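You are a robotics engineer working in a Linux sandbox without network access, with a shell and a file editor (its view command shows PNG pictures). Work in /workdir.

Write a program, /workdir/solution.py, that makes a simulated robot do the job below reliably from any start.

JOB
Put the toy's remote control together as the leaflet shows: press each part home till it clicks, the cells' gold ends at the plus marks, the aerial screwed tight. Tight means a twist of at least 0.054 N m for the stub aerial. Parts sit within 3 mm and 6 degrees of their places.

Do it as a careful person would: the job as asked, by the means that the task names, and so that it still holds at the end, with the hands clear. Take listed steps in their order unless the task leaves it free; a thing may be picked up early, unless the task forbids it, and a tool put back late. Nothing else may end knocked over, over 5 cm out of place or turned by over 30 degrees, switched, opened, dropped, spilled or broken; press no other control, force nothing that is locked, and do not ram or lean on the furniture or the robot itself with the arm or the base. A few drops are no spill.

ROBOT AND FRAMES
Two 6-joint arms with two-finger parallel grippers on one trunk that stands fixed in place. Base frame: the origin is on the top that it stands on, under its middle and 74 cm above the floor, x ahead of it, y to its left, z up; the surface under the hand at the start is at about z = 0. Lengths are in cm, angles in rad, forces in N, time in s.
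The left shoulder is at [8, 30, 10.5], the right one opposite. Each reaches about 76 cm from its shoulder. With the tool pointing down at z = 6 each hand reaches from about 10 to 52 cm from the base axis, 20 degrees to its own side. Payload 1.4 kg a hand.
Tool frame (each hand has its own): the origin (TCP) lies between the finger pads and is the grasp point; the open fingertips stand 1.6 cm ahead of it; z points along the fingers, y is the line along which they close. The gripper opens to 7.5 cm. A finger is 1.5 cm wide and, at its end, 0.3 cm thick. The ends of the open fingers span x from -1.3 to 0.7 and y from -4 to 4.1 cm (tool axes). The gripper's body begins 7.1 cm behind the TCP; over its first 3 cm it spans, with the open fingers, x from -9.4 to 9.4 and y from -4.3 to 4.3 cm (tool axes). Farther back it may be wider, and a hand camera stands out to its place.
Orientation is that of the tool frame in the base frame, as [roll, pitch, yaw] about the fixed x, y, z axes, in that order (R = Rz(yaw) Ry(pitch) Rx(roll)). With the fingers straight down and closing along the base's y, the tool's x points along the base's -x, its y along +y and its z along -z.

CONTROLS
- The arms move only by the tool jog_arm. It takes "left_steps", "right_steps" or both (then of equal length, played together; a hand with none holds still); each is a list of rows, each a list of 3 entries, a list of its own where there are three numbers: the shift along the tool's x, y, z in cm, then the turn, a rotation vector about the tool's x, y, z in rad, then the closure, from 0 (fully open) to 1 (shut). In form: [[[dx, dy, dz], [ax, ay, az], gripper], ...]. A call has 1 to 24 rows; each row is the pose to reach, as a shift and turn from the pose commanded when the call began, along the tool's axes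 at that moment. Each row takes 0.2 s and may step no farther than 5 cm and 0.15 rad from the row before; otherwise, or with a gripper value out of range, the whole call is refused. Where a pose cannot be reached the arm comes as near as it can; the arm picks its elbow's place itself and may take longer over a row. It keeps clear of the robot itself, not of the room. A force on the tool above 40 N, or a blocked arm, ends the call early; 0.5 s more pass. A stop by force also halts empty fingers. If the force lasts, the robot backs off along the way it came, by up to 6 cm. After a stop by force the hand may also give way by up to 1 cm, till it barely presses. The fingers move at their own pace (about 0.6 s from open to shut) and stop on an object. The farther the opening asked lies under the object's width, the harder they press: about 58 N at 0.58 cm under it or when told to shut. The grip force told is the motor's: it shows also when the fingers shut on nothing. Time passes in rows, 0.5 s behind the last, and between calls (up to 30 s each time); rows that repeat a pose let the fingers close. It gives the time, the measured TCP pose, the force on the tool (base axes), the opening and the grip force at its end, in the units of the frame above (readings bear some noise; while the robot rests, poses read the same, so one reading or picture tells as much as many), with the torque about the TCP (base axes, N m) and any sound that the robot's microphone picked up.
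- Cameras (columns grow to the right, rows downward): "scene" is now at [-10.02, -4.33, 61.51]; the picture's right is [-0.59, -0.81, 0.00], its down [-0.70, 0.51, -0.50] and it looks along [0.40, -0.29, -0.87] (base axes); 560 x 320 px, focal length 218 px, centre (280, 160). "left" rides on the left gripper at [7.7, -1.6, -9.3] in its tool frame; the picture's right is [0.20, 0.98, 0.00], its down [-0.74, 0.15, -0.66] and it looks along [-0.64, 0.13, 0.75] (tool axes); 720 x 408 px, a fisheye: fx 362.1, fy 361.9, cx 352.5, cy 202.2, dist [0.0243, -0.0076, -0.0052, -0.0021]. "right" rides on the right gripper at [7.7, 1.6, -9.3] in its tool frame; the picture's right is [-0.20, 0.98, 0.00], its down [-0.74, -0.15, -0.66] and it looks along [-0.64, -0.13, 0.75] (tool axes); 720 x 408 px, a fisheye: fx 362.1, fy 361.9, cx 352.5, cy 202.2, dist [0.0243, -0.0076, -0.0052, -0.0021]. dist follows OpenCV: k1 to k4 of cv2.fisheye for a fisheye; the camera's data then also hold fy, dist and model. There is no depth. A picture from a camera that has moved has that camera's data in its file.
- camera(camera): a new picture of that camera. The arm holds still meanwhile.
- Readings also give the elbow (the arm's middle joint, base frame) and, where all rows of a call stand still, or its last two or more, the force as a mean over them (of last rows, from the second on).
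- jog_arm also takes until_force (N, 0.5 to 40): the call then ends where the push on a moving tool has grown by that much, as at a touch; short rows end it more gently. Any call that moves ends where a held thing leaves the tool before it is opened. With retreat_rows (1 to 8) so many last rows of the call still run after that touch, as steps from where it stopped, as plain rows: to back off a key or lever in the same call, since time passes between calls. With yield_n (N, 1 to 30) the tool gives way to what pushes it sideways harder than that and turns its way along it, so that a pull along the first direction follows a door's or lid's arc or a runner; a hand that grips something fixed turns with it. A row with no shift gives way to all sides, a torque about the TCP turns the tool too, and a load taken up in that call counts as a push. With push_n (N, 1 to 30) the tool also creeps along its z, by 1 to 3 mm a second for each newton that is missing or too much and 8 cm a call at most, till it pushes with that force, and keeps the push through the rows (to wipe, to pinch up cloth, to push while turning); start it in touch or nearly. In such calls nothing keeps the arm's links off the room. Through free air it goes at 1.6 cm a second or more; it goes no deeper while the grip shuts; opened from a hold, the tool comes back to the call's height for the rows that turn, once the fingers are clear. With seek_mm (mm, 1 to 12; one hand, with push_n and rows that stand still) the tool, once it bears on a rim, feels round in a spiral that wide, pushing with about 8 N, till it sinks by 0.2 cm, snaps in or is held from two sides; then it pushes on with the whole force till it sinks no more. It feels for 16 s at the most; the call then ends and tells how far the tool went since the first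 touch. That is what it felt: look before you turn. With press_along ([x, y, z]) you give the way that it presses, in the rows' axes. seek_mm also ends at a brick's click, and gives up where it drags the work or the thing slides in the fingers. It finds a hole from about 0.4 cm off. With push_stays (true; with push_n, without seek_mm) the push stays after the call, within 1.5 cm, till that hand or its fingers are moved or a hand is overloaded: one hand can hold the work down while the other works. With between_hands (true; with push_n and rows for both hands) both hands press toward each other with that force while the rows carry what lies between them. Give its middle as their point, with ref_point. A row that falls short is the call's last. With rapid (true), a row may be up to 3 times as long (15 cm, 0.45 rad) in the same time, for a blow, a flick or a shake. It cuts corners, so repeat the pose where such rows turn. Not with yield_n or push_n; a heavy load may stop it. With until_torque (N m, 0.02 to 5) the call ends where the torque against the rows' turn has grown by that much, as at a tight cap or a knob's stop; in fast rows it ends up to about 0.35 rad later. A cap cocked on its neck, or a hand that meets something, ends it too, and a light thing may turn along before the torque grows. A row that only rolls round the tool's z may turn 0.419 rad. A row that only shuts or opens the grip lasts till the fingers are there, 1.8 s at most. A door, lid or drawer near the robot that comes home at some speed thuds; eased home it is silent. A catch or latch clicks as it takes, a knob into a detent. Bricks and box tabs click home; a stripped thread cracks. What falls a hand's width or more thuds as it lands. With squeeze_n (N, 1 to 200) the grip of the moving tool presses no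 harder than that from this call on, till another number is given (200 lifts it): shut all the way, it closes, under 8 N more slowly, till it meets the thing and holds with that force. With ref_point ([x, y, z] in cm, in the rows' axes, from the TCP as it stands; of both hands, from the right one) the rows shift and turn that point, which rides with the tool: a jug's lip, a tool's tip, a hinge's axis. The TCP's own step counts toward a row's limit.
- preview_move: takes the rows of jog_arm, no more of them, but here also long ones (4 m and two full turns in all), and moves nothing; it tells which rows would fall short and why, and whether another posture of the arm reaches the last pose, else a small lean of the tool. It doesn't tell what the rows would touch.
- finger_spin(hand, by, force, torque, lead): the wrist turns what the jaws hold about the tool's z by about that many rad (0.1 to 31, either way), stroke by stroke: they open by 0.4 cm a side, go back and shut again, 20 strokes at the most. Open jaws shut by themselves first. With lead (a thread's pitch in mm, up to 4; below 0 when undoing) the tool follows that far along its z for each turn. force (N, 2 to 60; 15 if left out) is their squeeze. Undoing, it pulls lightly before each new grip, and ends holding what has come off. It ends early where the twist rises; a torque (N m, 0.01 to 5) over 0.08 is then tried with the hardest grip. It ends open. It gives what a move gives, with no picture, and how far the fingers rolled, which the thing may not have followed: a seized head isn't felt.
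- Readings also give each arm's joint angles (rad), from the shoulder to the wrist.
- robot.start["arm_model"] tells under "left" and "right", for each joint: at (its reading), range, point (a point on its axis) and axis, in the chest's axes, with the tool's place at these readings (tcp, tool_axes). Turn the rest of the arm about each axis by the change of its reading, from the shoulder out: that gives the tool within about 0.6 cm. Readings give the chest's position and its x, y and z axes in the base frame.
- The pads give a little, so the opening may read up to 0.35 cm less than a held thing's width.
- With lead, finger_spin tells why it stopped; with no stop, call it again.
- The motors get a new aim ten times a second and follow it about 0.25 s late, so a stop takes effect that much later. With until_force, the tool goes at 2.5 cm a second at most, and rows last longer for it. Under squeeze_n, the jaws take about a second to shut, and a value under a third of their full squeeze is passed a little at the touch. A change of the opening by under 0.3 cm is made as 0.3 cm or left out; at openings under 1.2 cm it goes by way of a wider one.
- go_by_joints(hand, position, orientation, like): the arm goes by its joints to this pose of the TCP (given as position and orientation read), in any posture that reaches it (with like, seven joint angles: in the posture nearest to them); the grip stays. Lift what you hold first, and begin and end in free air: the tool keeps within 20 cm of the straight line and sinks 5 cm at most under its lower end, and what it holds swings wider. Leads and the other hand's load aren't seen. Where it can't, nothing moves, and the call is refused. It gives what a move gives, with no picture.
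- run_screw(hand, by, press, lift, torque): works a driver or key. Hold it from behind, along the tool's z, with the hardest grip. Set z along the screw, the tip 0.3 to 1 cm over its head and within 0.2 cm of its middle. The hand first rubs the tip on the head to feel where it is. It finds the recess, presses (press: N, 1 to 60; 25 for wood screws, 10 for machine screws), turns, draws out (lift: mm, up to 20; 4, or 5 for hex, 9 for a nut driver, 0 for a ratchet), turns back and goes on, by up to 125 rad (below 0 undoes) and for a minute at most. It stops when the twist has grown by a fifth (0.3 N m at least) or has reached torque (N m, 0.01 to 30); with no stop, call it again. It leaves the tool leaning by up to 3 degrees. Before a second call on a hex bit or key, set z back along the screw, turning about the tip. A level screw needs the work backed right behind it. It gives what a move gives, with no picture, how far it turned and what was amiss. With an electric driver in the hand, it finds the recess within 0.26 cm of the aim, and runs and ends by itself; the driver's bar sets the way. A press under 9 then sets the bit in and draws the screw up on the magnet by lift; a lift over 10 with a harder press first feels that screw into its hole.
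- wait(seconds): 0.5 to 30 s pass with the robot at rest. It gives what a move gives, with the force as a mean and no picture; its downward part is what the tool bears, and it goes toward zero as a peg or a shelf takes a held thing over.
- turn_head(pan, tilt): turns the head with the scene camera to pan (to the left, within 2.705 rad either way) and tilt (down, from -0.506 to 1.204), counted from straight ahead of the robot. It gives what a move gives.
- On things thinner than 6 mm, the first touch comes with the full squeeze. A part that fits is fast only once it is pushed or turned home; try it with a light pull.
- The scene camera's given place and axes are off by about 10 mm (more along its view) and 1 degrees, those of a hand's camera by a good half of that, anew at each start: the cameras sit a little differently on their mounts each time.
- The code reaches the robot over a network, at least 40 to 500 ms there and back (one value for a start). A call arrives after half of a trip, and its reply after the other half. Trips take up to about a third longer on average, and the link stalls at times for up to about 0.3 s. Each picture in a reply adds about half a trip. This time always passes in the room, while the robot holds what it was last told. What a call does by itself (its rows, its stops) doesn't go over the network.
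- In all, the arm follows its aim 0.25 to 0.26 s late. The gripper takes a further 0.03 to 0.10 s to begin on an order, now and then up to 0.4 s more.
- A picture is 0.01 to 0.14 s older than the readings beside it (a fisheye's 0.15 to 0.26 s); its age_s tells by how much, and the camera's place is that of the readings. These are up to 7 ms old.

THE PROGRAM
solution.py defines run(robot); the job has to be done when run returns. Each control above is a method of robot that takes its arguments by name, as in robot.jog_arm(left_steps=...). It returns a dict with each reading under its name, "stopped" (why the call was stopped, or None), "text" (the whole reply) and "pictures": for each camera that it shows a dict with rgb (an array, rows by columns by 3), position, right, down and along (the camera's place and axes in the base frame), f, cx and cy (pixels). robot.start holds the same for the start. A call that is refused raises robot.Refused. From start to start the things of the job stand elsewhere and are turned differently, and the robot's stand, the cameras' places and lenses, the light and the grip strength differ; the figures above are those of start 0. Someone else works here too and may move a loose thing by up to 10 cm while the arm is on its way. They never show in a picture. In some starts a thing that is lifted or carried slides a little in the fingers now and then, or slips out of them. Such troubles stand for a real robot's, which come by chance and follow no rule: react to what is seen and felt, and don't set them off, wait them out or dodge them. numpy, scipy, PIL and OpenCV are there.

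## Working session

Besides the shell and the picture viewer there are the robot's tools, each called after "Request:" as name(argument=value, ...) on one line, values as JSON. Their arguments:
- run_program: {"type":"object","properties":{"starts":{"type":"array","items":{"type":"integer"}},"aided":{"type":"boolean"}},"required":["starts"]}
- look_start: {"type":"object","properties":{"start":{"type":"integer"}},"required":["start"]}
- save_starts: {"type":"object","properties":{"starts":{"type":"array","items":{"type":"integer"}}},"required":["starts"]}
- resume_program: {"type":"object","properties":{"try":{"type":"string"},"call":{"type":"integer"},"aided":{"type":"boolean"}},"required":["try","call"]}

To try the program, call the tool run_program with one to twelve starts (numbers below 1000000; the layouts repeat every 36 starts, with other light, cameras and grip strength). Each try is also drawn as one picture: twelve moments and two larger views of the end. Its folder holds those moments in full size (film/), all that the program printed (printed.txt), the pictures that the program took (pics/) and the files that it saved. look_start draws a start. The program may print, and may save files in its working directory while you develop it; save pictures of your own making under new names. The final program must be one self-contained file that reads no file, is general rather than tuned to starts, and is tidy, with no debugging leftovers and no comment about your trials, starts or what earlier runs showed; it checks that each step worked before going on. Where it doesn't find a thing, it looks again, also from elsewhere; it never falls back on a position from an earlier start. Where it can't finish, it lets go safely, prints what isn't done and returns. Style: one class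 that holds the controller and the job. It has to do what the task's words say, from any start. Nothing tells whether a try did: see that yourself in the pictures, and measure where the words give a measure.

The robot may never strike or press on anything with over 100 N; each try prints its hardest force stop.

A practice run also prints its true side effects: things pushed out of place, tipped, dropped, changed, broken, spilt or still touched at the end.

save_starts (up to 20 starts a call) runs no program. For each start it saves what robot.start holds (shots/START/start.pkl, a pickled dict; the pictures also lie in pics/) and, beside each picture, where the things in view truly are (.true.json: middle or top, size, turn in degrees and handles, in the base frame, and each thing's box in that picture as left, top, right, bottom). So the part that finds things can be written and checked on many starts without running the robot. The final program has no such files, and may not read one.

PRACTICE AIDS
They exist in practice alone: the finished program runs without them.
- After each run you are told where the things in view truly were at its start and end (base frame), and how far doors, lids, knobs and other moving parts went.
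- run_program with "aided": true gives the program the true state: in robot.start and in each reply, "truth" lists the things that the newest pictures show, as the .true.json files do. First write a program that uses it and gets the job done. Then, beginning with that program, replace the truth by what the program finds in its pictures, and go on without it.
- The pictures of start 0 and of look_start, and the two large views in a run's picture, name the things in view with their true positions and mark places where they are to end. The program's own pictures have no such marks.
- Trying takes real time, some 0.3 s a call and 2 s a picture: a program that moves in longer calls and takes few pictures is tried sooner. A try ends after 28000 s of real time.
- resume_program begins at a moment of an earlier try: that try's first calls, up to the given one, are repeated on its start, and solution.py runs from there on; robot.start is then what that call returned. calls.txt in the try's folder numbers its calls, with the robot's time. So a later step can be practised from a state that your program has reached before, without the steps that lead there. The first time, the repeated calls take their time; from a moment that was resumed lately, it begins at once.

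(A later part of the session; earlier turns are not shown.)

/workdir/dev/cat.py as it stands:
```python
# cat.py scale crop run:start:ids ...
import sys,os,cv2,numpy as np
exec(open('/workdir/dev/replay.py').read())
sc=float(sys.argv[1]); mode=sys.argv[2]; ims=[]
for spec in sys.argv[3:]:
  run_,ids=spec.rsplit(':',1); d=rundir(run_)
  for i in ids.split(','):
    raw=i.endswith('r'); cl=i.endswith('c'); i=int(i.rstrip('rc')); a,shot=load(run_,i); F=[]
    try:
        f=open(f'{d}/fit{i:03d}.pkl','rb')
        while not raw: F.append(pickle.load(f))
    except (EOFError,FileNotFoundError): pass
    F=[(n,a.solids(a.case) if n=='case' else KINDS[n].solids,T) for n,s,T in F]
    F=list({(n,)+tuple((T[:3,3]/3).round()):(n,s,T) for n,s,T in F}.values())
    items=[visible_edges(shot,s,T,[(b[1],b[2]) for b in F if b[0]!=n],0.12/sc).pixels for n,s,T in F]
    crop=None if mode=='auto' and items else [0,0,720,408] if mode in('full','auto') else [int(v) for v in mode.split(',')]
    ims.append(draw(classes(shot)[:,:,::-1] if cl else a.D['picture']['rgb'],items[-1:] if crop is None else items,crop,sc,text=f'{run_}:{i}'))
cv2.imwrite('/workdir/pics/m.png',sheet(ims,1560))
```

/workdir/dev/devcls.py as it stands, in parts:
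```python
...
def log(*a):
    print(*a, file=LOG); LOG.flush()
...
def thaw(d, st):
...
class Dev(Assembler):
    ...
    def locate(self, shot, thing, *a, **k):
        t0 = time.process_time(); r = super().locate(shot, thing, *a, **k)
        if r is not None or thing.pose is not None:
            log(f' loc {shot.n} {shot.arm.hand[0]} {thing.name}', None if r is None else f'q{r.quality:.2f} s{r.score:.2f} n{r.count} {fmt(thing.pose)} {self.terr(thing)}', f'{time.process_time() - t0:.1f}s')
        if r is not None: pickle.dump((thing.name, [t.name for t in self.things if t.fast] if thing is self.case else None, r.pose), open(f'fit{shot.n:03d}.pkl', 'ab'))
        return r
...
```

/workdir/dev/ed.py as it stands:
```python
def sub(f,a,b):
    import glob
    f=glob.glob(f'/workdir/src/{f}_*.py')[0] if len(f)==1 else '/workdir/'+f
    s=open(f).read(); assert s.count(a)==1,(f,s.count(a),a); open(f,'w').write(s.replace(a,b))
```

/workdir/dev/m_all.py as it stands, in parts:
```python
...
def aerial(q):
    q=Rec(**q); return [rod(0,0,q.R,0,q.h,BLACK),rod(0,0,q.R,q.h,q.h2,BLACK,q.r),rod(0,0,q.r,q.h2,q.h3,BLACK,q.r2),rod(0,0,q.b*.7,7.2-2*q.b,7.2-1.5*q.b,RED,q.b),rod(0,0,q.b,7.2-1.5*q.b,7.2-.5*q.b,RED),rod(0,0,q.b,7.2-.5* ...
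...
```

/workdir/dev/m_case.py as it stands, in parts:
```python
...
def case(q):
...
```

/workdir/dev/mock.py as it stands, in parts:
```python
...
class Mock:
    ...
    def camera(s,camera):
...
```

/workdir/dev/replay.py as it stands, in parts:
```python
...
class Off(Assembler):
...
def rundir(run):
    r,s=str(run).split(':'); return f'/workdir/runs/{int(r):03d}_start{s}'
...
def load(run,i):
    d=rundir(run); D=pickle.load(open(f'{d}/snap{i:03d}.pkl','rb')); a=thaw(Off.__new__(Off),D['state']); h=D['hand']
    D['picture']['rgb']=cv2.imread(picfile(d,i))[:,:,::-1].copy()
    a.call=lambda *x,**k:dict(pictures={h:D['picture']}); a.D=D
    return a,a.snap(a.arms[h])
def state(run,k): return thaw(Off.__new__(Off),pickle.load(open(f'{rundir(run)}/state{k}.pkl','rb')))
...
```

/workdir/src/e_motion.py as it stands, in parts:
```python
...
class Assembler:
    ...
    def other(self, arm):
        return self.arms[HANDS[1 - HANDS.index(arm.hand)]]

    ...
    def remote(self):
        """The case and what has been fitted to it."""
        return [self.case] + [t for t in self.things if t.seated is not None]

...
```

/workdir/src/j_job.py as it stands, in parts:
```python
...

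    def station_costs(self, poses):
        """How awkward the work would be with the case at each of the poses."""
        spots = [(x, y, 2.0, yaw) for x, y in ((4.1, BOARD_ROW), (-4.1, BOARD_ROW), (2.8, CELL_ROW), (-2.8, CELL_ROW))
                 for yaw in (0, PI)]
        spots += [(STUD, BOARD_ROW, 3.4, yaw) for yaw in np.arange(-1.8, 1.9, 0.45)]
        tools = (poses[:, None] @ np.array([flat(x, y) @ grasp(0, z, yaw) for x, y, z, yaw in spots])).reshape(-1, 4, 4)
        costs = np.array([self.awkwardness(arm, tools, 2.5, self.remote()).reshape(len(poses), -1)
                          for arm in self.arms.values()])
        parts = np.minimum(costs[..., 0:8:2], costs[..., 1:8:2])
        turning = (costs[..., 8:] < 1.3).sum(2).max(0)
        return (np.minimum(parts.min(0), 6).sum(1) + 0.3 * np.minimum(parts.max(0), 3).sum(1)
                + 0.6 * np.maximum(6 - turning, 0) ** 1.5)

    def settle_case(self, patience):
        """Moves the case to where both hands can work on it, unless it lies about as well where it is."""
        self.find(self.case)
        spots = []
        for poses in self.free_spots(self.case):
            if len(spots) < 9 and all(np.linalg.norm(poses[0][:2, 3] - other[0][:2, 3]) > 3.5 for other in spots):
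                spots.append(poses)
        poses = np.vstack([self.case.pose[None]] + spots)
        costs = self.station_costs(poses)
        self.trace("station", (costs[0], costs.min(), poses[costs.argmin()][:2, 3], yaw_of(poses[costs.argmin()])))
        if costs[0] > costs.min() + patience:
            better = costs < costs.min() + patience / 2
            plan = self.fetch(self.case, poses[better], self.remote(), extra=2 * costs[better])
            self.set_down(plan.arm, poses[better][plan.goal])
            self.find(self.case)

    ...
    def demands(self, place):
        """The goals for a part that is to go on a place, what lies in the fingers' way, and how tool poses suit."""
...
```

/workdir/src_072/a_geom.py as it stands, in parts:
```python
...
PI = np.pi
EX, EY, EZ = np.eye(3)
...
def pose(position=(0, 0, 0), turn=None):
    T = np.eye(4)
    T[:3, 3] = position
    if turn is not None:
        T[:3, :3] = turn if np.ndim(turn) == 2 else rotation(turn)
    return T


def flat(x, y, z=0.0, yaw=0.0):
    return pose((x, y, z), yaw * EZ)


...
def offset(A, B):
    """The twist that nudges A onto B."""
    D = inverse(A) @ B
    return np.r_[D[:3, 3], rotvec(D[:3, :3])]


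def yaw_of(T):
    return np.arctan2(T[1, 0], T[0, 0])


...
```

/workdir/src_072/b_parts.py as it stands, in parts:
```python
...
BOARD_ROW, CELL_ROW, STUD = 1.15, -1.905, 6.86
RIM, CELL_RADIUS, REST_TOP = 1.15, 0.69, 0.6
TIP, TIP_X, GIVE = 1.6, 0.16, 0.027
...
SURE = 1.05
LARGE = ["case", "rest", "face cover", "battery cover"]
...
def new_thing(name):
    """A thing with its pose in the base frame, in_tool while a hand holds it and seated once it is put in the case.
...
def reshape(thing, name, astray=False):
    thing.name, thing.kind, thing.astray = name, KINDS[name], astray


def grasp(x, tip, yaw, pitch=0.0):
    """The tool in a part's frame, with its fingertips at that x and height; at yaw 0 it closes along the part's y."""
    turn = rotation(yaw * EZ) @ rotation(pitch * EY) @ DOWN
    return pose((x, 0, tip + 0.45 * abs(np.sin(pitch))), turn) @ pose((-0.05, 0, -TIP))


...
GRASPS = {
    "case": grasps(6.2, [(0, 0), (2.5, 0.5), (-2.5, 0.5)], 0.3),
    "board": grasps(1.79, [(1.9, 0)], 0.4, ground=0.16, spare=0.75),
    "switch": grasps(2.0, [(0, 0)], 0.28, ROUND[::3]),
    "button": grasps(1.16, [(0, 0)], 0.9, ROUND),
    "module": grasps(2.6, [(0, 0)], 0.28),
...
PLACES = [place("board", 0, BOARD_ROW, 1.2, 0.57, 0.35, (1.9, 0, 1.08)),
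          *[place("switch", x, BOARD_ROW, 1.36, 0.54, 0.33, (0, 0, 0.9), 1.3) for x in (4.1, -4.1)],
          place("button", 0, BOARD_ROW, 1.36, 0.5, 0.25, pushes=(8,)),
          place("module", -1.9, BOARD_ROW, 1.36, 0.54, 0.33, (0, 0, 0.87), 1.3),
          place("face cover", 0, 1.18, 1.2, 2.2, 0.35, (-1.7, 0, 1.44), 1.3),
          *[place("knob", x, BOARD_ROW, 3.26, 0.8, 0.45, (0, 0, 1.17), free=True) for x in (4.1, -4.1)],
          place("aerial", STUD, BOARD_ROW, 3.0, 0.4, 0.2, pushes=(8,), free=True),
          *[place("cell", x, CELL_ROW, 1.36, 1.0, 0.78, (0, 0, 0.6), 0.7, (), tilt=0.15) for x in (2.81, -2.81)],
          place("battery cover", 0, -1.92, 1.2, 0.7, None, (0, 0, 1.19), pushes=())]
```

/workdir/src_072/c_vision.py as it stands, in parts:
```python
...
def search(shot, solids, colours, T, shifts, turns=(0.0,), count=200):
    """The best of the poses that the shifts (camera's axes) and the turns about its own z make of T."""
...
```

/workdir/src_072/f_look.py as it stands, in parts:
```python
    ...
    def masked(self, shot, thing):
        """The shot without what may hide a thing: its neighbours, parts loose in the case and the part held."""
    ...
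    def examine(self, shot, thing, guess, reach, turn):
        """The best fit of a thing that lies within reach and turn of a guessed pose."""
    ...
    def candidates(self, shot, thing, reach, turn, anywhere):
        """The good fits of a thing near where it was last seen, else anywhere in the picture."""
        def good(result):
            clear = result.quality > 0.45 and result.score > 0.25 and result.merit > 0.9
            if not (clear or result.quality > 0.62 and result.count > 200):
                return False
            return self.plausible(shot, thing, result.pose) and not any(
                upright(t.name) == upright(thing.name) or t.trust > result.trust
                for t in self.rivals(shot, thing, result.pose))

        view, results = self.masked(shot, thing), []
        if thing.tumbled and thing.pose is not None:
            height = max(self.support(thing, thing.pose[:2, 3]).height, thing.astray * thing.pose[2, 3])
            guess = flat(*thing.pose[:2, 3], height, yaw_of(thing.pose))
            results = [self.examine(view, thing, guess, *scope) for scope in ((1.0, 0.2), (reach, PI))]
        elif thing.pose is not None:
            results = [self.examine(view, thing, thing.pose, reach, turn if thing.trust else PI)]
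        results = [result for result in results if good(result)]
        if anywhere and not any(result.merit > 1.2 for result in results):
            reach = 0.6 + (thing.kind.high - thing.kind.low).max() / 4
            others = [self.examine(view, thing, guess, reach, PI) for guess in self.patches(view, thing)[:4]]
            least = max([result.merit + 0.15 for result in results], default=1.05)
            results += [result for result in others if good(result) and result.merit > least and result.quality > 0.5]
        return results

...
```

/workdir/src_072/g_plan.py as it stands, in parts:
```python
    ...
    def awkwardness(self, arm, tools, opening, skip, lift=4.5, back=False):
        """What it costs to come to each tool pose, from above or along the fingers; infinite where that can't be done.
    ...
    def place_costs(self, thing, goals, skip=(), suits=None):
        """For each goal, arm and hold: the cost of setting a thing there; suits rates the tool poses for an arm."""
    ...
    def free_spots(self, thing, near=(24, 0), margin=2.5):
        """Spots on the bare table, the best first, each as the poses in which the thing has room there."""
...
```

```bash
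cd /workdir && cat src/e_motion.py src/d_arm.py
```

```text
# ---------------------------------------------------------------- the controller and the job

TROUBLES = (RuntimeError, ValueError, cv2.error)


class Assembler:
    """Drives the two arms and does the job. A step that goes wrong raises RuntimeError."""

    def __init__(self, robot):
        self.robot = robot
        self.reading = robot.start
        self.random = np.random.default_rng(1)
        self.arms = {}
        for hand in HANDS:
            arm = self.arms[hand] = arm_of(robot.start["arm_model"][hand], np.array(robot.start["chest position"]))
            arm.hand, arm.closure, arm.held, arm.span, arm.caution, arm.trail = hand, 0.0, None, 0.0, 3.0, []
        self.things = [new_thing(name) for name in LARGE + SMALL]
        self.case, self.rest, self.face = self.things[:3]
        self.sightings, self.groups, self.plus = [], 0, np.zeros(2)
        self.clicked, self.latched = False, 0
        self.shunned, self.busy, self.thread = [], self.arms["right"], None
        self.stand = [(flat(-2, 0), (-5, -5, 0), (5, 5, 2.5)), (flat(-2, 0), (-5, -4.2, 0), (4.2, 4.2, 70))]
        self.fences = [(flat(*arm.points[0, :2]), (-3.3, -10, 0), (3.3, 10, 6.4)) for arm in self.arms.values()]
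        self.fences += [(T, np.add(low, 0.8), np.subtract(high, 0.8)) for T, low, high in self.stand]
        self.stand += [(flat(*arm.points[0, :2]), (-3.3, -width, 0), (3.3, width, height))
                       for arm in self.arms.values() for width, height in ((10, 0.35), (3.3, 5))]
        self.room = []

    # ------------------------------------------------------------ where the arms are

    def other(self, arm):
        return self.arms[HANDS[1 - HANDS.index(arm.hand)]]

    def joints(self, arm):
        """The true joint angles as far as they are known: the readings and the fitted offsets."""
        return backward(arm, shifted(tool_of(self.reading, arm.hand), arm.shift)) + arm.bias

    def tool(self, arm):
        return forward(arm, self.joints(arm))

    def opening(self, arm):
        return self.reading[arm.hand + "_opening"]

    def remote(self):
        """The case and what has been fitted to it."""
        return [self.case] + [t for t in self.things if t.seated is not None]

    def boxes(self, skip=()):
        """Boxes around the things that lie about; till the aerial is found, it may stand anywhere.

        While a part is astray, each solid of the remote has a box of its own.
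        """
        boxes, fine = [], any(t.astray for t in self.things)
        for t in self.things:
            if t.pose is not None and t.holder is None and not any(t is s for s in skip):
                apart = fine and (t is self.case or t.seated is not None)
                extents = [bounds([s]) for s in t.kind.solids] if apart else [(t.kind.low, t.kind.high)]
                boxes += [(t.pose, *extent) for extent in extents]
        unknown = any(t.name == "aerial" and t.pose is None for t in self.things)
        return boxes + [(flat(0, 0), (-99, -99, -9), (99, 99, 7))] * unknown

    def may_lie(self, spots):
        """Tells for each spot whether it is on the table and not taken up by the robot or the leaflet."""
        below = spots * (1, 1, 0) - 5 * EZ
        return (box_gaps(self.room, below) > -2) & (box_gaps([column(*box) for box in self.stand], below) > 0)

    def balls(self, arm, joints, opening=None):
        """Centres and radii of balls around the links and the gripper's body."""
        body, _ = hand_balls(arm.hand, self.opening(arm) if opening is None else opening)
        links, tools = arm_balls(arm, joints)
        return np.concatenate([links, carry_all(tools, body[:, :3])], -2), np.r_[arm.radii, body[:, 3]]

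    def clearance(self, arm, joints, opening=None, skip=(), load=True, partner=True):
        """Three gaps for each posture: of the whole arm from the room, of the fingers and load from the parts, and of
        the hand from the fences that the robot keeps around itself, which go by the joints' readings."""
        opening = self.opening(arm) if opening is None else opening
        joints = np.where(np.isnan(joints), arm.home, joints)
        centres, radii = self.balls(arm, joints, opening)
        body, tips = hand_balls(arm.hand, opening)
        gripper = np.vstack([body[4:], tips[::3]])
        as_read = carry_all(forward(arm, joints - arm.bias), gripper[:, :3]) - arm.shift
        fenced = (box_gaps(self.fences, as_read) - gripper[:, 3]).min(1)
        if load and arm.held is not None:
            part = arm.held.kind
            grid = lattice(np.eye(3), (part.high - part.low) / 2, (4, 1, 1)) + part.middle
            tips = np.vstack([tips, np.c_[carry(arm.held.in_tool, grid), np.zeros(len(grid))]])
        ends = carry_all(forward(arm, joints), tips[:, :3])
        boxes = self.boxes(skip) + self.stand
        moving, sizes = np.concatenate([centres, ends], 1), np.r_[radii, tips[:, 3]]
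        hand, upper = len(arm.radii), np.flatnonzero(arm.links < 2)
        gaps = [(box_gaps(self.room, moving) - sizes).min(1) - arm.caution,
                (np.minimum(box_gaps(boxes, centres[:, 3:]), centres[:, 3:, 2]) - radii[3:]).min(1),
                ball_gaps(moving[:, hand:], sizes[hand:], centres[:, upper], radii[upper]) + 0.3,
                (centres[:, hand - 1, :2] - arm.points[0, :2]) @ (1, 1j) * np.exp(-1j * joints[:, 0]) - 6]
        other = self.other(arm)
        others, other_radii = self.balls(other, self.joints(other))
        if partner:
            other_tips = hand_balls(other.hand, self.opening(other))[1][::3]
            others = np.vstack([others, carry(self.tool(other), other_tips[:, :3])])
            gaps.append(ball_gaps(moving, sizes, others, np.r_[other_radii, other_tips[:, 3]]) - 2.5 - other.caution)
        else:
            gaps.append(ball_gaps(moving, sizes, other.points[1] + np.outer((-1.5, 4, 9), EZ), np.full(3, 7.5)))
        near = (np.minimum(box_gaps(boxes, ends), ends[..., 2] + (len(skip) > 0) * 9) - tips[:, 3]).min(1)
        return np.real(gaps).min(0), near - arm.caution, np.minimum(fenced, gaps[2])

    # ------------------------------------------------------------ moving

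    def call(self, control, **arguments):
        try:
            reply = getattr(self.robot, control)(**arguments)
        except self.robot.Refused as refusal:
            raise RuntimeError(f"{control} was refused: {refusal}") from None
        if "left_position" in reply:
            self.reading = reply
        clicks = reply["text"].count("snap") + reply["text"].count("click")
        self.clicked |= clicks > 0
        self.latched += clicks - reply["text"].count("pop")
        return reply

    def steps(self, arm, rows):
        return {arm.hand + "_steps": [[row[:3].tolist(), row[3:].tolist(), arm.closure] for row in rows]}

    def empty(self, arm):
        return self.opening(arm) < arm.span / 2

    def jog(self, arm, rows, must_reach=False, **options):
        """Plays rows of twists along the tool's axes; tells whether they ran to their end."""
        reply = self.call("jog_arm", **self.steps(arm, rows), **options)
        self.busy, short, lost = arm, "out of reach" in reply["text"], "left the tool" in str(reply["stopped"])
        for hand in self.arms.values():
            if hand.held is not None and hand.closure == 1 and (lost or self.empty(hand)):
                raise RuntimeError(f"the {hand.held.name} has slipped out")
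        if short and must_reach:
            raise RuntimeError("a pose is out of reach")
        return not (short or reply["stopped"])

    def play(self, arm, path, stride=3.5, **options):
        """Follows a dense path of true joint angles that begins where the arm is."""
        poses = forward(arm, path - arm.bias)
        start, rows = poses[0], paced(poses, stride)
        while rows:
            if not self.jog(arm, [offset(start, row) for row in rows[:24]], **options):
                return False
            start, rows = rows[:24][-1], rows[24:]
        return True

    def move(self, arm, goal, stride=2.0, within=0.25, **options):
        """Moves the tool straight to a pose and corrects what the readings show it has missed."""
        for _ in range(4):
            miss = offset(self.tool(arm), goal)
            count = int(max(np.linalg.norm(miss[:3]), 20 * np.linalg.norm(miss[3:]))) + 1
            path = backward(arm, glide(self.tool(arm), goal, count))
            if leeway(arm, path).min() < -0.01:
                raise RuntimeError("a pose is out of reach")
            if not self.play(arm, np.vstack([self.joints(arm), path]), stride, **options):
                return False
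            miss = offset(self.tool(arm), goal)
            if np.linalg.norm(miss[:3]) < within and np.linalg.norm(miss[3:]) < 0.03:
                break
        return True

    def rise(self, arm, height, back=False):
        """Lifts the tool or draws it back by up to that much, as far as the arm reaches."""
        for _ in range(2):
            start = self.tool(arm)
            lifts = glide(start, within_reach(arm, withdrawn(start, height, back)), 12)
            count = int(np.cumprod(leeway(arm, backward(arm, lifts)) > 0).sum())
            if not count or self.move(arm, lifts[count - 1], within=0.6):
                return

    def route(self, arm, goal, margin):
        """A joint path to the goal that keeps clear, found among the arm's latest postures and random ones."""
        start = self.joints(arm)
        at_ends = self.clearance(arm, np.array([start, goal]))
        needs = [min(gaps.min() - 0.3, most) for gaps, most in zip(at_ends, margin)]

        def free(postures):
            return np.all([gaps >= need for gaps, need in zip(self.clearance(arm, postures), needs)], 0)

        def between(a, b):
            return np.linspace(a, b, int(np.max(abs(b - a) * (25, 25, 20, 12, 12, 8))) + 3)

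        if free(between(start, goal)).all():
            return between(start, goal)
        shares = np.clip(self.random.uniform(-0.3, 1.3, (400, 1)), 0, 1)
        scatter = self.random.normal(size=(400, 6)) * self.random.uniform(0.1, 1, (400, 1))
        nodes = start + shares * (goal - start) + scatter * (0.4, 0.5, 0.5, 0.4, 0.2, 0.6)
        nodes = np.vstack(arm.trail + [nodes[(leeway(arm, nodes) > 0.04) & (nodes[:, 2] > 0.7)]])
        nodes = np.vstack([start, goal, nodes[free(nodes)][:80]])
        costs = np.linalg.norm((nodes[:, None] - nodes) * (1, 1, 1, 0.6, 0.6, 0.3), axis=2) + 0.1
        checked = {}
        for _ in range(400):
            before = dijkstra(costs, indices=1, return_predecessors=True)[1]
            if before[0] < 0:
                break
            legs = [(0, before[0])]
            while legs[-1][1] != 1:
                legs.append((legs[-1][1], before[legs[-1][1]]))
            for a, b in legs:
                if (a, b) not in checked:
                    checked[a, b] = free(between(nodes[a], nodes[b])).all()
                if not checked[a, b]:
                    costs[a, b] = costs[b, a] = 0
                    break
            else:
                return np.vstack([between(nodes[a], nodes[b]) for a, b in legs])
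        return None

    def way(self, arm, goal):
        path = self.route(arm, goal, (3.0, 2.5, 3.2))
        return self.route(arm, goal, (1.2, 1.0, 1.5)) if path is None else path

    def go(self, arm, goal):
        """Takes the arm through free air to true joint angles."""
        for _ in range(3):
            path = self.way(arm, goal)
            if path is not None and self.play(arm, path):
                arm.trail = (list(path[::-4]) + arm.trail)[:20]
                return
            self.rise(arm, 2)
        raise RuntimeError(f"the {arm.hand} arm finds no way")

    def make_room(self, arm, postures):
        """Folds the other arm away if it stands near any of these postures."""
        other = self.other(arm)
        centres, radii = self.balls(arm, np.asarray(postures))
        centres, radii = centres.reshape(-1, 3), np.tile(radii, len(centres))
        if other.held is not None or ball_gaps(*self.balls(other, self.joints(other)), centres, radii) > 9:
            return
        parks = np.array([(yaw, swing, bend, 1.0, PI / 2, 0) for yaw in np.arange(-1.4, 1.5, 0.2)
                          for swing, bend in ((-0.7, 2.1), (-0.3, 1.7), (0.0, 1.6))])
        room, near, _ = self.clearance(other, parks)
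        gaps = np.minimum(ball_gaps(*self.balls(other, parks), centres, radii), 16)
        merits = gaps + 6 * np.minimum(room, 3) + 6 * np.minimum(near, 3) - 2 * abs(parks[:, 0])
        self.go(other, parks[merits.argmax()])

    def travel(self, arm, goal):
        joints = backward(arm, goal)
        if leeway(arm, joints) < 0:
            raise RuntimeError("a pose is out of reach")
        self.make_room(arm, np.linspace(self.joints(arm), joints, 4))
        self.go(arm, joints)

    def set_opening(self, arm, opening):
        arm.closure = float(np.clip(1 - opening / 7.5, 0, 1))
        return self.jog(arm, [np.zeros(6)])

    def grip(self, arm, force):
        arm.closure = 1.0
        self.jog(arm, [np.zeros(6)], squeeze_n=force)
        self.jog(arm, [np.zeros(6)] * 2)
        arm.span = self.opening(arm)


# ---------------------------------------------------------------- the arms

HANDS = ("left", "right")
JOINTS = [0, 1, 3, 4, 5, 6]
AXES = np.array([EZ, EY, EY, EY, -EX, -EZ])
STIFFNESS = np.array([8000, 8000, 8000, 1000, 1000, 1000])  # N cm per rad
OFFSETS = np.array([0.011, 0.009, 0.011, 0.052, 0.033, 0.04])  # how far the joints' readings tend to be off


def turns_about(axis, angles):
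    cross = np.cross(np.eye(3), axis)
    angles = np.asarray(angles, float)[..., None, None]
    return np.eye(3) + np.sin(angles) * cross + (1 - np.cos(angles)) * cross @ cross


def link_motions(points, axes, changes):
    """How each link moves when the joints turn by the changes; any leading axes are kept."""
    motions, total = [], np.eye(4)
    for point, axis, angles in zip(points, axes, np.moveaxis(changes, -1, 0)):
        step = np.zeros(np.shape(angles) + (4, 4))
        step[..., :3, :3] = turns_about(axis, angles)
        step[..., :3, 3] = point - step[..., :3, :3] @ point
        step[..., 3, 3] = 1
        total = total @ step
        motions.append(total)
    return np.stack(motions, -3)


def arm_of(model, chest):
    """An arm's geometry, taken at the posture in which it points ahead with the tool straight down."""
    at = np.array(model["at"])[JOINTS]
    ranges = np.array(model["range"])[JOINTS]
    home = np.array([0, at[1], at[2], PI - at[1] - at[2], PI / 2, 0])
    points = np.array(model["point"])[JOINTS] + chest
    motions = link_motions(points, unit(np.array(model["axis"])[JOINTS]), home - at)
    points = np.array([carry(motion, point) for motion, point in zip(motions, points)])
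    tool = pose(carry(motions[5], np.array(model["tcp"]) + chest), DOWN)
    points[:, 1] = tool[1, 3] = points[0, 1]
    points[4] = points[5] = points[5, 0], points[0, 1], points[4, 2]
    shoulder, elbow, wrist, centre = points[1:5]
    corner = elbow + 6 * rotation(-1.33 * EY) @ unit(wrist - elbow)
    balls = [(0, shoulder - 1.5 * EZ, 4.5)]
    balls += [(1, shoulder + share * (elbow - shoulder), radius) for share, radius in
              ((0.07, 4.1), (0.2, 3.4), (0.35, 3.4), (0.5, 3.4), (0.65, 3.6), (0.8, 4.0), (1, 5.0))]
    balls += [(2, corner + share * (wrist - corner), 4.2) for share in (0, 0.2, 0.4, 0.6, 0.8)]
    balls += [(3, wrist, 4.2), (3, centre + 5 * EX, 4.0), (4, centre, 4.0)]
    links, centres, radii = map(np.array, zip(*balls))
    arm = Rec(home=home, points=points, tool=tool, low=ranges[:, 0], high=ranges[:, 1],
              links=links, centres=centres, radii=radii, bias=np.zeros(6), shift=np.zeros(3))
    errors = np.diag(np.r_[OFFSETS, 0.15, 0.15, 0.2])
    errors[6:, :6] = -jacobian(arm, home, tool[:3, 3])[:3] * OFFSETS
    arm.prior = arm.spread = errors @ errors.T
    return arm


def correct(arm, step):
    """Adds to an arm's errors: the offsets of its joints and a shift of the whole, which about cancel at home."""
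    arm.bias, arm.shift = arm.bias + step[:6], arm.shift + step[6:]
    arm.points, arm.centres, arm.tool = arm.points + step[6:], arm.centres + step[6:], shifted(arm.tool, step[6:])


def forward(arm, joints):
    return link_motions(arm.points, AXES, joints - arm.home)[..., 5, :, :] @ arm.tool


def backward(arm, tools):
    """The joint angles that give the tool poses, elbow up; NaN where they are too far."""
    base, centre = arm.points[[0, 4]]
    spot = tools[..., :3, :3] @ carry(inverse(arm.tool), centre) + tools[..., :3, 3] - base
    yaw = np.arctan2(spot[..., 1], spot[..., 0])
    M = turns_about(EZ, -yaw) @ tools[..., :3, :3] @ DOWN
    pitch = np.arctan2(M[..., 0, 2], M[..., 2, 2])
    lean, roll = np.arcsin(np.clip(M[..., 1, 2], -1, 1)), -np.arctan2(M[..., 1, 0], M[..., 1, 1])
    start, upper, fore, last = [link[2] + 1j * link[0] for link in np.diff(arm.points[:5], axis=0)]
    goal = spot[..., 2] + 1j * np.hypot(spot[..., 0], spot[..., 1]) - start - last * np.exp(1j * pitch)
    cosine = (abs(goal) ** 2 - abs(upper) ** 2 - abs(fore) ** 2) / (2 * abs(upper * fore))
    bend = np.where(abs(cosine) <= 1, np.arccos(np.clip(cosine, -1, 1)), np.nan) - np.angle(fore / upper)
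    with np.errstate(invalid="ignore"):
        swing = np.angle(goal / (upper + fore * np.exp(1j * bend)))
    return arm.home + np.stack([yaw, swing, bend, wrap(pitch - swing - bend), lean, roll], -1)


def leeway(arm, joints):
    """How far true joint angles stay inside the joints' ranges."""
    read = joints - arm.bias
    return np.nan_to_num(np.minimum(read - arm.low, arm.high - read).min(-1), nan=-1.0)


def jacobian(arm, joints, point):
    """Shift of a point that rides with the tool and turn of the tool, in the base's axes, for each joint."""
    motions = link_motions(arm.points, AXES, joints - arm.home)
    axes = np.einsum("kij,kj->ki", motions[:, :3, :3], AXES)
    pivots = np.einsum("kij,kj->ki", motions[:, :3, :3], arm.points) + motions[:, :3, 3]
    return np.c_[np.cross(axes, point - pivots), axes].T


def sensitivity(arm, joints, point):
    """The same for each of the arm's errors."""
    return np.c_[jacobian(arm, joints, point), np.eye(6, 3)]


def tool_of(reading, hand):
    return pose(reading[hand + "_position"], Rotation.from_euler("xyz", reading[hand + "_orientation"]).as_matrix())


def hand_balls(hand, opening):
    """Balls (centre and radius, in the tool's frame) around the gripper and its camera, and along the fingers."""
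    side = 1 if hand == "right" else -1
    body = [(-4.4, 0, -13, 3.8), (7.9, 1.6 * side, -9.6, 2.0), (4.6, side, -11, 1.5), (1.5, 0.5 * side, -11.5, 1.8)]
    body += [(x, y, -9, 2.6) for x in (-7, -4.2, -1.4) for y in (-2.4, 2.4)]
    fingers = []
    for y in (1, -1):
        body += [(x, y * (opening / 2 + 1.3), -5.8, 1.6) for x in (-5.6, -3.2, -0.6)]
        for z, radius in ((1.45, 0.15), (1.0, 0.2), (0.4, 0.25), (-0.3, 0.3), (-1.2, 0.4), (-2.3, 0.6), (-3.7, 0.9)):
            far = -0.4 - 0.9 * (TIP - z)
            fingers += [(x, y * (opening / 2 + radius), z, radius) for x in np.linspace(far + radius, 0.72 - radius, 4)]
    return np.array(body), np.array(fingers)


def arm_balls(arm, joints):
    motions = link_motions(arm.points, AXES, joints - arm.home)
    links = motions[..., arm.links, :, :]
    return (links[..., :3, :3] @ arm.centres[..., None])[..., 0] + links[..., :3, 3], motions[..., 5, :, :] @ arm.tool


def carry_all(poses, points):
    return points @ np.swapaxes(poses[..., :3, :3], -1, -2) + poses[..., None, :3, 3]


def box_gaps(boxes, points):
    """The distance of each point from the nearest of the boxes (pose, low corner, high corner)."""
    gaps = np.full(points.shape[:-1], np.inf)
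    for T, low, high in boxes:
        beyond = abs(carry(inverse(T), points) - np.add(high, low) / 2) - np.subtract(high, low) / 2
        gaps = np.minimum(gaps, np.linalg.norm(np.maximum(beyond, 0), axis=-1) + np.minimum(beyond.max(-1), 0))
    return gaps


def column(T, low, high):
    """A box drawn out upward and downward, for gaps as seen from above."""
    return flat(*T[:2, 3], 0, yaw_of(T)), (*low[:2], -99), (*high[:2], 99)


def ball_gaps(centres, radii, others, other_radii):
    return (np.linalg.norm(centres[..., :, None, :] - others[..., None, :, :], axis=-1)
            - radii[:, None] - other_radii).min((-1, -2))


def glide(start, goal, count):
    """Poses on the straight way between two poses, the first one left out."""
    turn = rotvec(goal[:3, :3] @ start[:3, :3].T)
    return np.array([pose(start[:3, 3] + share * (goal[:3, 3] - start[:3, 3]), rotation(share * turn) @ start[:3, :3])
                     for share in np.arange(1, count + 1) / count])


def within_reach(arm, tool):
    """The tool leant outward about its fingertips, as little as the wrist needs."""
    tips = pose(carry(tool, TIP * EZ))
    axis = unit(np.cross(tips[:3, 3] - arm.points[0], EZ))
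    tools = np.array([tips @ pose(turn=lean * axis) @ inverse(tips) @ tool for lean in np.arange(0, 0.45, 0.05)])
    return tools[np.argmax(leeway(arm, backward(arm, tools)) > 0.02)]


def paced(poses, stride):
    """Rows along a dense path that keep within a row's limits and begin and end gently."""
    steps = np.array([offset(a, b) for a, b in zip(poses, poses[1:])])
    effort = np.maximum(np.linalg.norm(steps[:, :3], axis=1) / stride, np.linalg.norm(steps[:, 3:], axis=1) / 0.13)
    total = np.r_[0, np.cumsum(effort + 1e-9)]
    count = int(np.ceil(total[-1] + min(total[-1], 1.5)))
    pace = np.minimum(1, (np.minimum(np.arange(count), np.arange(count)[::-1]) + 1) / 2.5)
    rows = []
    for along in np.cumsum(pace) / pace.sum() * total[-1]:
        k = min(np.searchsorted(total, along) - 1, len(steps) - 1)
        rows.append(nudge(poses[k], steps[k] * (along - total[k]) / (total[k + 1] - total[k])))
    return rows


def solve_errors(arms, sightings):
    """Fits both arms' errors and their spread to the sightings of parts that lie flat."""
    groups = sorted({s.group for s in sightings})
    size, blocks = 18 + 3 * len(groups), {hand: slice(9 * k, 9 * k + 9) for k, hand in enumerate(HANDS)}
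    lying = {}
    for _ in range(3):
        H, pull = 1e-3 * np.eye(size), np.zeros(size)
        for hand, block in blocks.items():
            H[block, block] = np.linalg.inv(arms[hand].prior)
            pull[block] = H[block, block] @ np.r_[arms[hand].bias, arms[hand].shift]
        for s in reversed(sightings):
            joints = s.joints + arms[s.hand].bias
            seen = forward(arms[s.hand], joints) @ s.in_tool
            rest = lying.setdefault(s.group, flat(*seen[:2, 3], s.height, yaw_of(seen)))
            miss = offset(rest, seen)
            J = np.zeros((6, size))
            J[:, blocks[s.hand]] = np.kron(np.eye(2), rest[:3, :3].T) @ sensitivity(arms[s.hand], joints, seen[:3, 3])
            J[[0, 1, 5], 18 + 3 * groups.index(s.group) + np.arange(3)] = -1
            weight = s.information / (1 + miss @ s.information @ miss / 30)
            H += J.T @ weight @ J
            pull += J.T @ weight @ miss
        spread = np.linalg.inv(H)
        step = -spread @ pull
        for hand, block in blocks.items():
            correct(arms[hand], step[block])
            arms[hand].spread = spread[block, block]
        for group, (x, y, yaw) in zip(groups, step[18:].reshape(-1, 3)):
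            lying[group] = lying[group] @ flat(x, y, 0, yaw)
```

```bash
cd /workdir && export OMP_NUM_THREADS=1 && cat > dev/stc.py <<'E'
exec(open('/workdir/dev/replay.py').read())
import re
for d in sorted(glob.glob('/workdir/runs/07[2-8]_start*')+glob.glob('/workdir/runs/061_start*')):
    if not os.path.exists(d+'/log.txt'): continue
    L=open(d+'/log.txt').read()
    m=re.search(r'STEP 14 cell CHECKPOINT (\d+)',L)
    if not m or 'STEP 3 ' not in L: continue
    a=thaw(Off.__new__(Off),pickle.load(open(f'{d}/state{m.group(1)}.pkl','rb')))
    out=[]
    for pl in PLACES[-3:]:
        dm=a.demands(pl); t=new_thing(pl.name)
        c=a.place_costs(t,dm.goals,dm.skip,dm.suits)+[h.cost for h in GRASPS[pl.name]]
        out.append(c.min((0,2)).round(1))
    tools=np.array([a.case.pose@flat(x,CELL_ROW,1.36)@pose(turn=0.15*EX)@grasp(0,-0.2,yaw) for x in (2.8,-2.8) for yaw in (0,PI)])
    w=np.array([a.awkwardness(arm,tools,2.0,a.remote()) for arm in a.arms.values()])
    print(os.path.basename(d),a.case.pose[:2,3].round(0),round(np.degrees(yaw_of(a.case.pose))),*out,'|',w.min(0).round(1))
E
python dev/stc.py
```

```text
078_start192 [23. -3.] -153 [0.2 0.2] [0.6 0. ] [0.5 0.5] | [0. 0. 0. 0.]
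078_start193 [ 14. -13.] -4 [inf inf] [inf 6.3] [1.1 3. ] | [ 0. inf inf inf]
078_start194 [21.  4.] -7 [1.8 0.2] [0.6 0. ] [0.6 0.5] | [0. 0. 0. 0.]
078_start195 [20.  2.] -10 [1.7 0.2] [0.9 0. ] [0.9 0.5] | [0. 0. 0. 0.]
078_start196 [18.  0.] -108 [2.6 0.2] [0.6 0. ] [0.6 0.5] | [0. 0. 0. 0.]
078_start197 [23.  4.] 127 [0.2 0.5] [1.2 0.2] [0.5 0.6] | [inf 0.  0.5 0. ]
078_start198 [24. -7.] -162 [0.2 0.2] [0.6 0. ] [0.5 0.5] | [0. 0. 0. 0.]
078_start199 [20.  0.] -6 [1.2 0.2] [0.6 0. ] [0.6 0.5] | [0. 0. 0. 0.]
078_start200 [32. -2.] 159 [0.2 0.3] [1.  0.4] [0.5 0.5] | [0.  0.  0.1 0. ]
078_start201 [19. -3.] 97 [0.2 2.7] [1.5 0.6] [0.5 0.6] | [0.  0.  0.  0.3]
078_start202 [ 28. -12.] 58 [inf 2.7] [4.4 0.6] [3.9 0.6] | [0.7 inf 0.  inf]
078_start203 [16. -8.] 26 [inf 2.6] [4.8 0.6] [0.5 0.6] | [ 0. inf  0. inf]
```

```bash
cd /workdir && export OMP_NUM_THREADS=1 && cp -r src src_078 && grep -h station runs/078_start*/log.txt | cut -c1-160 && python - <<'E'
exec(open('dev/ed.py').read())
sub('j','''        """How awkward the work would be with the case at each of the poses."""
        spots = [(x, y, 2.0, yaw) for x, y in ((4.1, BOARD_ROW), (-4.1, BOARD_ROW), (2.8, CELL_ROW), (-2.8, CELL_ROW))
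                 for yaw in (0, PI)]
''','''        """How awkward the work would be with the case at each of the poses.

        Each part may be set in with the hand either way round, but for the cell next to the aerial.
        """
        spots = [(x, BOARD_ROW, 2.0, yaw) for x in (4.1, -4.1) for yaw in (0, PI)]
        spots += [(x, CELL_ROW, 1.2, yaw) for x, yaw in ((2.8, PI), (2.8, PI), (-2.8, 0), (-2.8, PI))]
''')
sub('f','''            clear = result.quality > 0.45 and result.score > 0.25 and result.merit > 0.9
            if not (clear or result.quality > 0.62 and result.count > 200):
''','''            clear = result.quality > 0.45 and result.score > 0.25 and result.merit > 0.9
            faint = result.quality > 0.5 and result.score > 0.15 and thing.trust > SURE and thing.name not in LARGE
            expected = faint and np.linalg.norm(offset(thing.pose, shot.camera @ result.pose)[:2]) < 1
            if not (clear or expected or result.quality > 0.62 and result.count > 200):
''')
sub('f','''        """The good fits of a thing near where it was last seen, else anywhere in the picture."""
''','''        """The good fits of a thing near where it was last seen, else anywhere in the picture.

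        A faint fit will do for a small part that shows just where it was last seen well.
        """
''')
E
grep -n "trust" src/*.py | cut -c1-170
cat > dev/t1.py <<'E'
exec(open('/workdir/dev/replay.py').read())
for k in (885,926,968,1007,1042,1080,1143,1202):
    a,shot=load('78:203',k); c=[t for t in a.things if t.name=='cell' and t.place is not None][0]; p=c.pose.copy(); tr=c.trust
    r=a.locate(shot,c,anywhere=True)
    print(k,round(tr,2),None if r is None else (round(r.quality,2),round(r.score,2),r.count,offset(p,c.pose).round(2)))
E
python dev/t1.py
```

```text
   station c73 ((0.6), (0.0), ([24., -2.]), (0.5235987755982988))
   station c57 ((3.5999999999999996), (0.36995740472527305), ([ 14., -12.]), (0.0))
   station c994 ((1.302523867169989), (1.6450194479278694e-13), ([20.,  0.]), (-0.5235987755982994))
   station c61 ((0.0), (0.0), ([21.22,  3.69]), (-0.06858580477354854))
   station c112 ((21.024774239502825), (0.0), ([20.,  2.]), (0.0))
   station c45 ((9.727434619479995), (0.0), ([16.,  0.]), (1.0471975511965976))
   station c48 ((0.04750240011287974), (0.0), ([24.,  4.]), (2.6179938779914944))
   station c1182 ((1.716264058939198), (0.8636842646228997), ([ 20., -12.]), (0.0))
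   station c65 ((5.463660545993777), (0.0), ([22., -4.]), (0.5235987755982988))
   station c55 ((1.697056274847714), (0.0), ([20.,  0.]), (0.0))
   station c43 ((0.7699299138823721), (0.0), ([24.,  0.]), (0.0))
   station c50 ((0.15316754293257354), (0.0), ([20.,  0.]), (0.0))
   station c72 ((3.5999999999999996), (1.8826217873197497), ([30., -8.]), (-2.617993877991495))
   station c47 ((7.146746762884921), (0.0), ([16., -8.]), (0.5235987755982988))
   station c1012 ((0.013484385893221975), (0.013484385893221975), ([15.44, -7.75]), (0.39279920548989516))
src/b_parts.py:126:    and the same spot, and trust rates the best of these.
src/b_parts.py:128:    return Rec(name=name, kind=KINDS[name], pose=None, trust=0.0, group=None, holder=None, in_tool=None, anchor=None,
src/f_look.py:45:            elif t.holder is None and t.kind is not thing.kind and (t.trust > SURE or vague):
src/f_look.py:89:        result.trust = result.merit * result.count / (result.count + 15)
src/f_look.py:147:            faint = result.quality > 0.5 and result.score > 0.15 and thing.trust > SURE and thing.name not in LARGE
src/f_look.py:152:                upright(t.name) == upright(thing.name) or t.trust > result.trust
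src/f_look.py:161:            results = [self.examine(view, thing, thing.pose, reach, turn if thing.trust else PI)]
src/f_look.py:246:            thing.group, thing.trust = self.groups, 0.0
src/f_look.py:258:        thing.trust = max(thing.trust, result.trust)
src/i_find.py:57:                if thing.pose is not None and thing.trust < SURE and self.tuned():
src/i_find.py:90:            thing.seated, thing.tumbled, thing.trust = None, True, 0.0
src/i_find.py:98:        sightings, believed = 0, thing.trust > SURE and not self.shunned
src/i_find.py:106:                if thing.trust > SURE or sightings == 3:
src/i_find.py:161:            elif thing.pose is not None and thing.trust < SURE:
src/j_job.py:201:                part.trust = 0.0
885 1.39 (np.float64(0.53), np.float64(0.28), np.int64(99), array([-0.09,  0.23,  0.08, -0.  , -0.  ,  0.01]))
926 1.56 (np.float64(0.61), np.float64(0.28), np.int64(122), array([-0.19, -0.01,  0.22, -0.  ,  0.  , -0.01]))
968 1.33 (np.float64(0.69), np.float64(0.24), np.int64(136), array([-0.16, -0.06,  0.26, -0.  ,  0.01, -0.  ]))
1007 1.5 None
1042 1.32 (np.float64(0.58), np.float64(0.29), np.int64(110), array([-0.15, -0.13,  0.07, -0.  ,  0.  , -0.01]))
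1080 1.4 (np.float64(0.55), np.float64(0.2), np.int64(110), array([-0.16,  0.1 ,  0.15, -0.  ,  0.  ,  0.  ]))
1143 1.41 (np.float64(0.57), np.float64(0.28), np.int64(110), array([-0.18,  0.02,  0.12, -0.  , -0.  , -0.  ]))
1202 1.43 (np.float64(0.56), np.float64(0.29), np.int64(114), array([-0.31, -0.22,  0.08, -0.  ,  0.01, -0.01]))
```

```bash
cd /workdir && export OMP_NUM_THREADS=1 && python - <<'E'
exec(open('dev/ed.py').read())
sub('f','''            faint = result.quality > 0.5 and result.score > 0.15 and thing.trust > SURE and thing.name not in LARGE
            expected = faint and np.linalg.norm(offset(thing.pose, shot.camera @ result.pose)[:2]) < 1
            if not (clear or expected or result.quality > 0.62 and result.count > 200):
''','''            faint = known and result.quality > 0.5 and result.score > 0.15
            expected = faint and np.linalg.norm(offset(thing.pose, shot.camera @ result.pose)[:2]) < 1
            if not (clear or expected or result.quality > 0.62 and result.count > 200):
''')
sub('f','''        view, results = self.masked(shot, thing), []
''','''        view, results = self.masked(shot, thing), []
        known = thing.pose is not None and thing.trust > SURE and thing.name not in LARGE
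''')
E
cat > dev/t1.py <<'E'
exec(open('/workdir/dev/replay.py').read())
for k in (1007,):
    a,shot=load('78:203',k); c=[t for t in a.things if t.name=='cell' and t.place is not None][0]; p=c.pose.copy(); tr=c.trust
    r=a.examine(a.masked(shot,c),c,c.pose,1.5,0.2)
    print(k,round(tr,2),None if r is None else (round(r.quality,2),round(r.score,2),r.count,offset(p,shot.camera@r.pose).round(2)))
for run in (192,193,194,195,196,197,198,199,200,201,202,203):
    d=rundir(f'78:{run}'); L=open(d+'/log.txt').read()
    import re
    k=int(re.search(r'STEP 5 board CHECKPOINT (\d+)',L).group(1)); k0=int(re.search(r'STEP 4 settle_case CHECKPOINT (\d+)',L).group(1))
    a=state(f'78:{run}',k0); spots=[]
    for poses in a.free_spots(a.case):
        if len(spots) < 9 and all(np.linalg.norm(poses[0][:2, 3] - other[0][:2, 3]) > 3.5 for other in spots): spots.append(poses)
    poses = np.vstack([a.case.pose[None]] + spots); costs=a.station_costs(poses); b=costs.argmin()
    print(run,round(costs[0],1),round(costs[b],1),poses[b][:2,3].round(),round(np.degrees(yaw_of(poses[b]))),(costs<costs[b]+.75).sum(),len(poses))
E
python dev/t1.py; python dev/cat.py 1 full 78:203:1007
```

```text
1007 1.5 (np.float64(0.57), np.float64(0.26), np.int64(95), array([ 1.29, -0.09,  0.26, -0.  , -0.  ,  0.01]))
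192 0.0 0.0 [23. -3.] -150 7 63
193 9.6 1.5 [ 14. -12.] 0 7 41
194 1.0 0.0 [20.  2.] -150 8 63
195 23.0 0.0 [24.  0.] 150 4 25
196 17.0 0.1 [32.  2.] 150 1 63
197 0.0 0.0 [24.  7.] 153 12 61
198 5.2 0.0 [22. -4.] -150 2 27
199 1.7 0.0 [20.  0.] -150 4 53
200 0.7 0.0 [24.  0.] 150 11 43
201 1.0 0.0 [20. -4.] -150 10 65
202 9.6 1.9 [30. -8.] -150 1 57
203 7.1 0.8 [ 20. -10.] 180 9 39
```

View /workdir/pics/m.png

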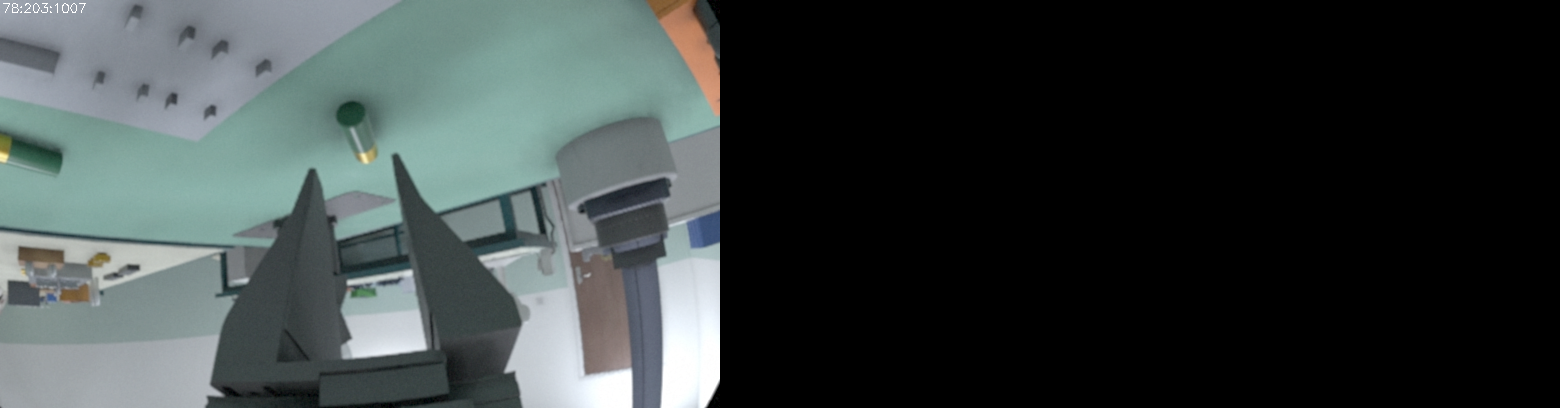

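```bash
cd /workdir && export OMP_NUM_THREADS=1 && python - <<'E'
exec(open('dev/ed.py').read())
sub('j','''        spots = [(x, BOARD_ROW, 2.0, yaw) for x in (4.1, -4.1) for yaw in (0, PI)]
        spots += [(x, CELL_ROW, 1.2, yaw) for x, yaw in ((2.8, PI), (2.8, PI), (-2.8, 0), (-2.8, PI))]
''','''        spots = [(x, BOARD_ROW, 2.0, yaw) for x in (4.1, -4.1) for yaw in (0, PI)]
        spots += [(x, CELL_ROW, 1.2, yaw) for x in (-2.8, 2.8) for yaw in (0, PI)]
''')
sub('j','''        return (np.minimum(parts.min(0), 6).sum(1) + 0.3 * np.minimum(parts.max(0), 3).sum(1)
                + 0.6 * np.maximum(6 - turning, 0) ** 1.5)
''','''        return (np.minimum(parts.min(0), 6).sum(1) + 0.3 * np.minimum(parts.max(0), 3).sum(1)
                + np.minimum(costs[..., 7].min(0), 3) + 0.6 * np.maximum(6 - turning, 0) ** 1.5)
''')
E
python dev/t1.py
```

```text
1007 1.5 (np.float64(0.57), np.float64(0.26), np.int64(95), array([ 1.29, -0.09,  0.26, -0.  , -0.  ,  0.01]))
192 0.0 0.0 [23. -3.] -150 26 63
193 6.6 0.8 [ 14. -12.] 0 3 41
194 0.1 0.0 [20.  2.] 30 34 63
195 26.0 0.0 [20.  2.] -30 7 25
196 17.3 0.0 [16.  0.] 60 16 63
197 0.0 0.0 [24.  7.] 153 28 61
198 5.2 0.0 [22. -4.] 30 6 27
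199 1.7 0.0 [20.  0.] 30 22 53
200 0.7 0.0 [24.  0.] 150 21 43
201 0.1 0.0 [20.  0.] 120 38 65
202 6.6 1.9 [30. -8.] -150 1 57
203 7.1 0.0 [16. -8.] 30 6 39
```

```bash
cd /workdir && export OMP_NUM_THREADS=1 && python - <<'E'
s=open('src/j_job.py').read()
a=s.index('    def station_costs'); b=s.index('    def settle_case')
s=s[:a]+'''    def station_costs(self, poses):
        """How awkward the work would be with the case at each of the poses.

        A part may be set in with the hand either way round, but for the cell next to the aerial.
        """
        holds = [flat(x, BOARD_ROW) @ grasp(0, 2.0, yaw) for x in (4.1, -4.1) for yaw in (0, PI)]
        holds += [pose((x, CELL_ROW, 1.2), CELL_TILT * EX) @ grasp(0, 0, yaw)
                  for x, yaw in ((-2.8, 0), (-2.8, PI), (2.8, PI - 0.15), (2.8, PI + 0.15))]
        holds += [flat(STUD, BOARD_ROW) @ grasp(0, 3.4, yaw) for yaw in np.arange(-1.8, 1.9, 0.45)]
        tools = (poses[:, None] @ np.array(holds)).reshape(-1, 4, 4)
        costs = np.array([self.awkwardness(arm, tools, 2.5, self.remote()).reshape(len(poses), -1)
                          for arm in self.arms.values()])
        parts, cell = np.minimum(costs[..., 0:6:2], costs[..., 1:6:2]), costs[..., 6:8].max(2)
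        turning = (costs[..., 8:] < 1.3).sum(2).max(0)
        return (np.minimum(parts.min(0), 6).sum(1) + 0.3 * np.minimum(parts.max(0), 3).sum(1)
                + np.minimum(cell.min(0), 3) + 0.6 * np.maximum(6 - turning, 0) ** 1.5)

'''+s[b:]
open('src/j_job.py','w').write(s)
exec(open('dev/ed.py').read())
sub('b','tilt=0.15) for x in (2.81, -2.81)],','tilt=CELL_TILT)\n            for x in (2.81, -2.81)],')
sub('b','RIM, CELL_RADIUS, REST_TOP = 1.15, 0.69, 0.6','RIM, CELL_RADIUS, CELL_TILT, REST_TOP = 1.15, 0.69, 0.15, 0.6')
E
python dev/t1.py
```

```text
1007 1.5 (np.float64(0.57), np.float64(0.26), np.int64(95), array([ 1.29, -0.09,  0.26, -0.  , -0.  ,  0.01]))
192 0.0 0.0 [23. -3.] -150 17 63
193 5.7 1.7 [ 26. -12.] 180 6 41
194 3.1 0.0 [20.  2.] -120 28 63
195 16.9 0.0 [20.  2.] -30 4 25
196 16.0 0.0 [16.  0.] 60 10 63
197 0.9 0.0 [24.  4.] -30 16 61
198 5.6 0.2 [26. -2.] -150 5 27
199 1.8 0.0 [20.  0.] -30 15 53
200 1.6 0.0 [24.  0.] -30 14 43
201 0.2 0.0 [20.  0.] -60 29 65
202 6.0 1.7 [ 28. -16.] -120 3 57
203 8.0 0.3 [20. -6.] -30 6 39
```

```bash
cd /workdir && sed -i 's/(2.8, PI - 0.15), (2.8, PI + 0.15)/(2.8, PI - 0.1), (2.8, PI + 0.1)/' src/j_job.py && for f in runs/0[5-7]*_start*/log.txt; do grep -n "pop" $f | cut -c1-110 | sed "s|^|$f |"; done | tail -20; cat dev/none.py; cat dev/ov.sh; ls runs | tail -30 | tr '\n' ' '
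```

```text
runs/062_start187/log.txt 192:   !! c241 None ['heard: pop']
runs/062_start191/log.txt 184:   !! c200 None ['heard: pop']

#!/bin/bash
# overview of a batch
for d in /workdir/runs/$(printf %03d $1)_start${2:-*}; do echo "== ${d##*_start}: $(grep -c . $d/printed.txt)"; awk '/^STEP/{step=$2":"$3} /TROUBLE/{c=$2; $1="";$2=""; k=step $0; if(k!=last){if(last!="")print "  ",first,last,"x" n; n=0; first=c}; last=k; n++} /SLIP|LANDED|Error/{print substr($0,1,150)} END{if(last!="")print "  ",first,last,"x" n}' $d/log.txt; done
062_start184 062_start187 062_start191 063_start183 064_start183 065_start183 066_start183 067_start183 068_start183 069_start183 070_start183 071_start183 072_start183 073_start191 074_start191 075_start161 076_start191 077_start161 078_start192 078_start193 078_start194 078_start195 078_start196 078_start197 078_start198 078_start199 078_start200 078_start201 078_start202 078_start203 
```

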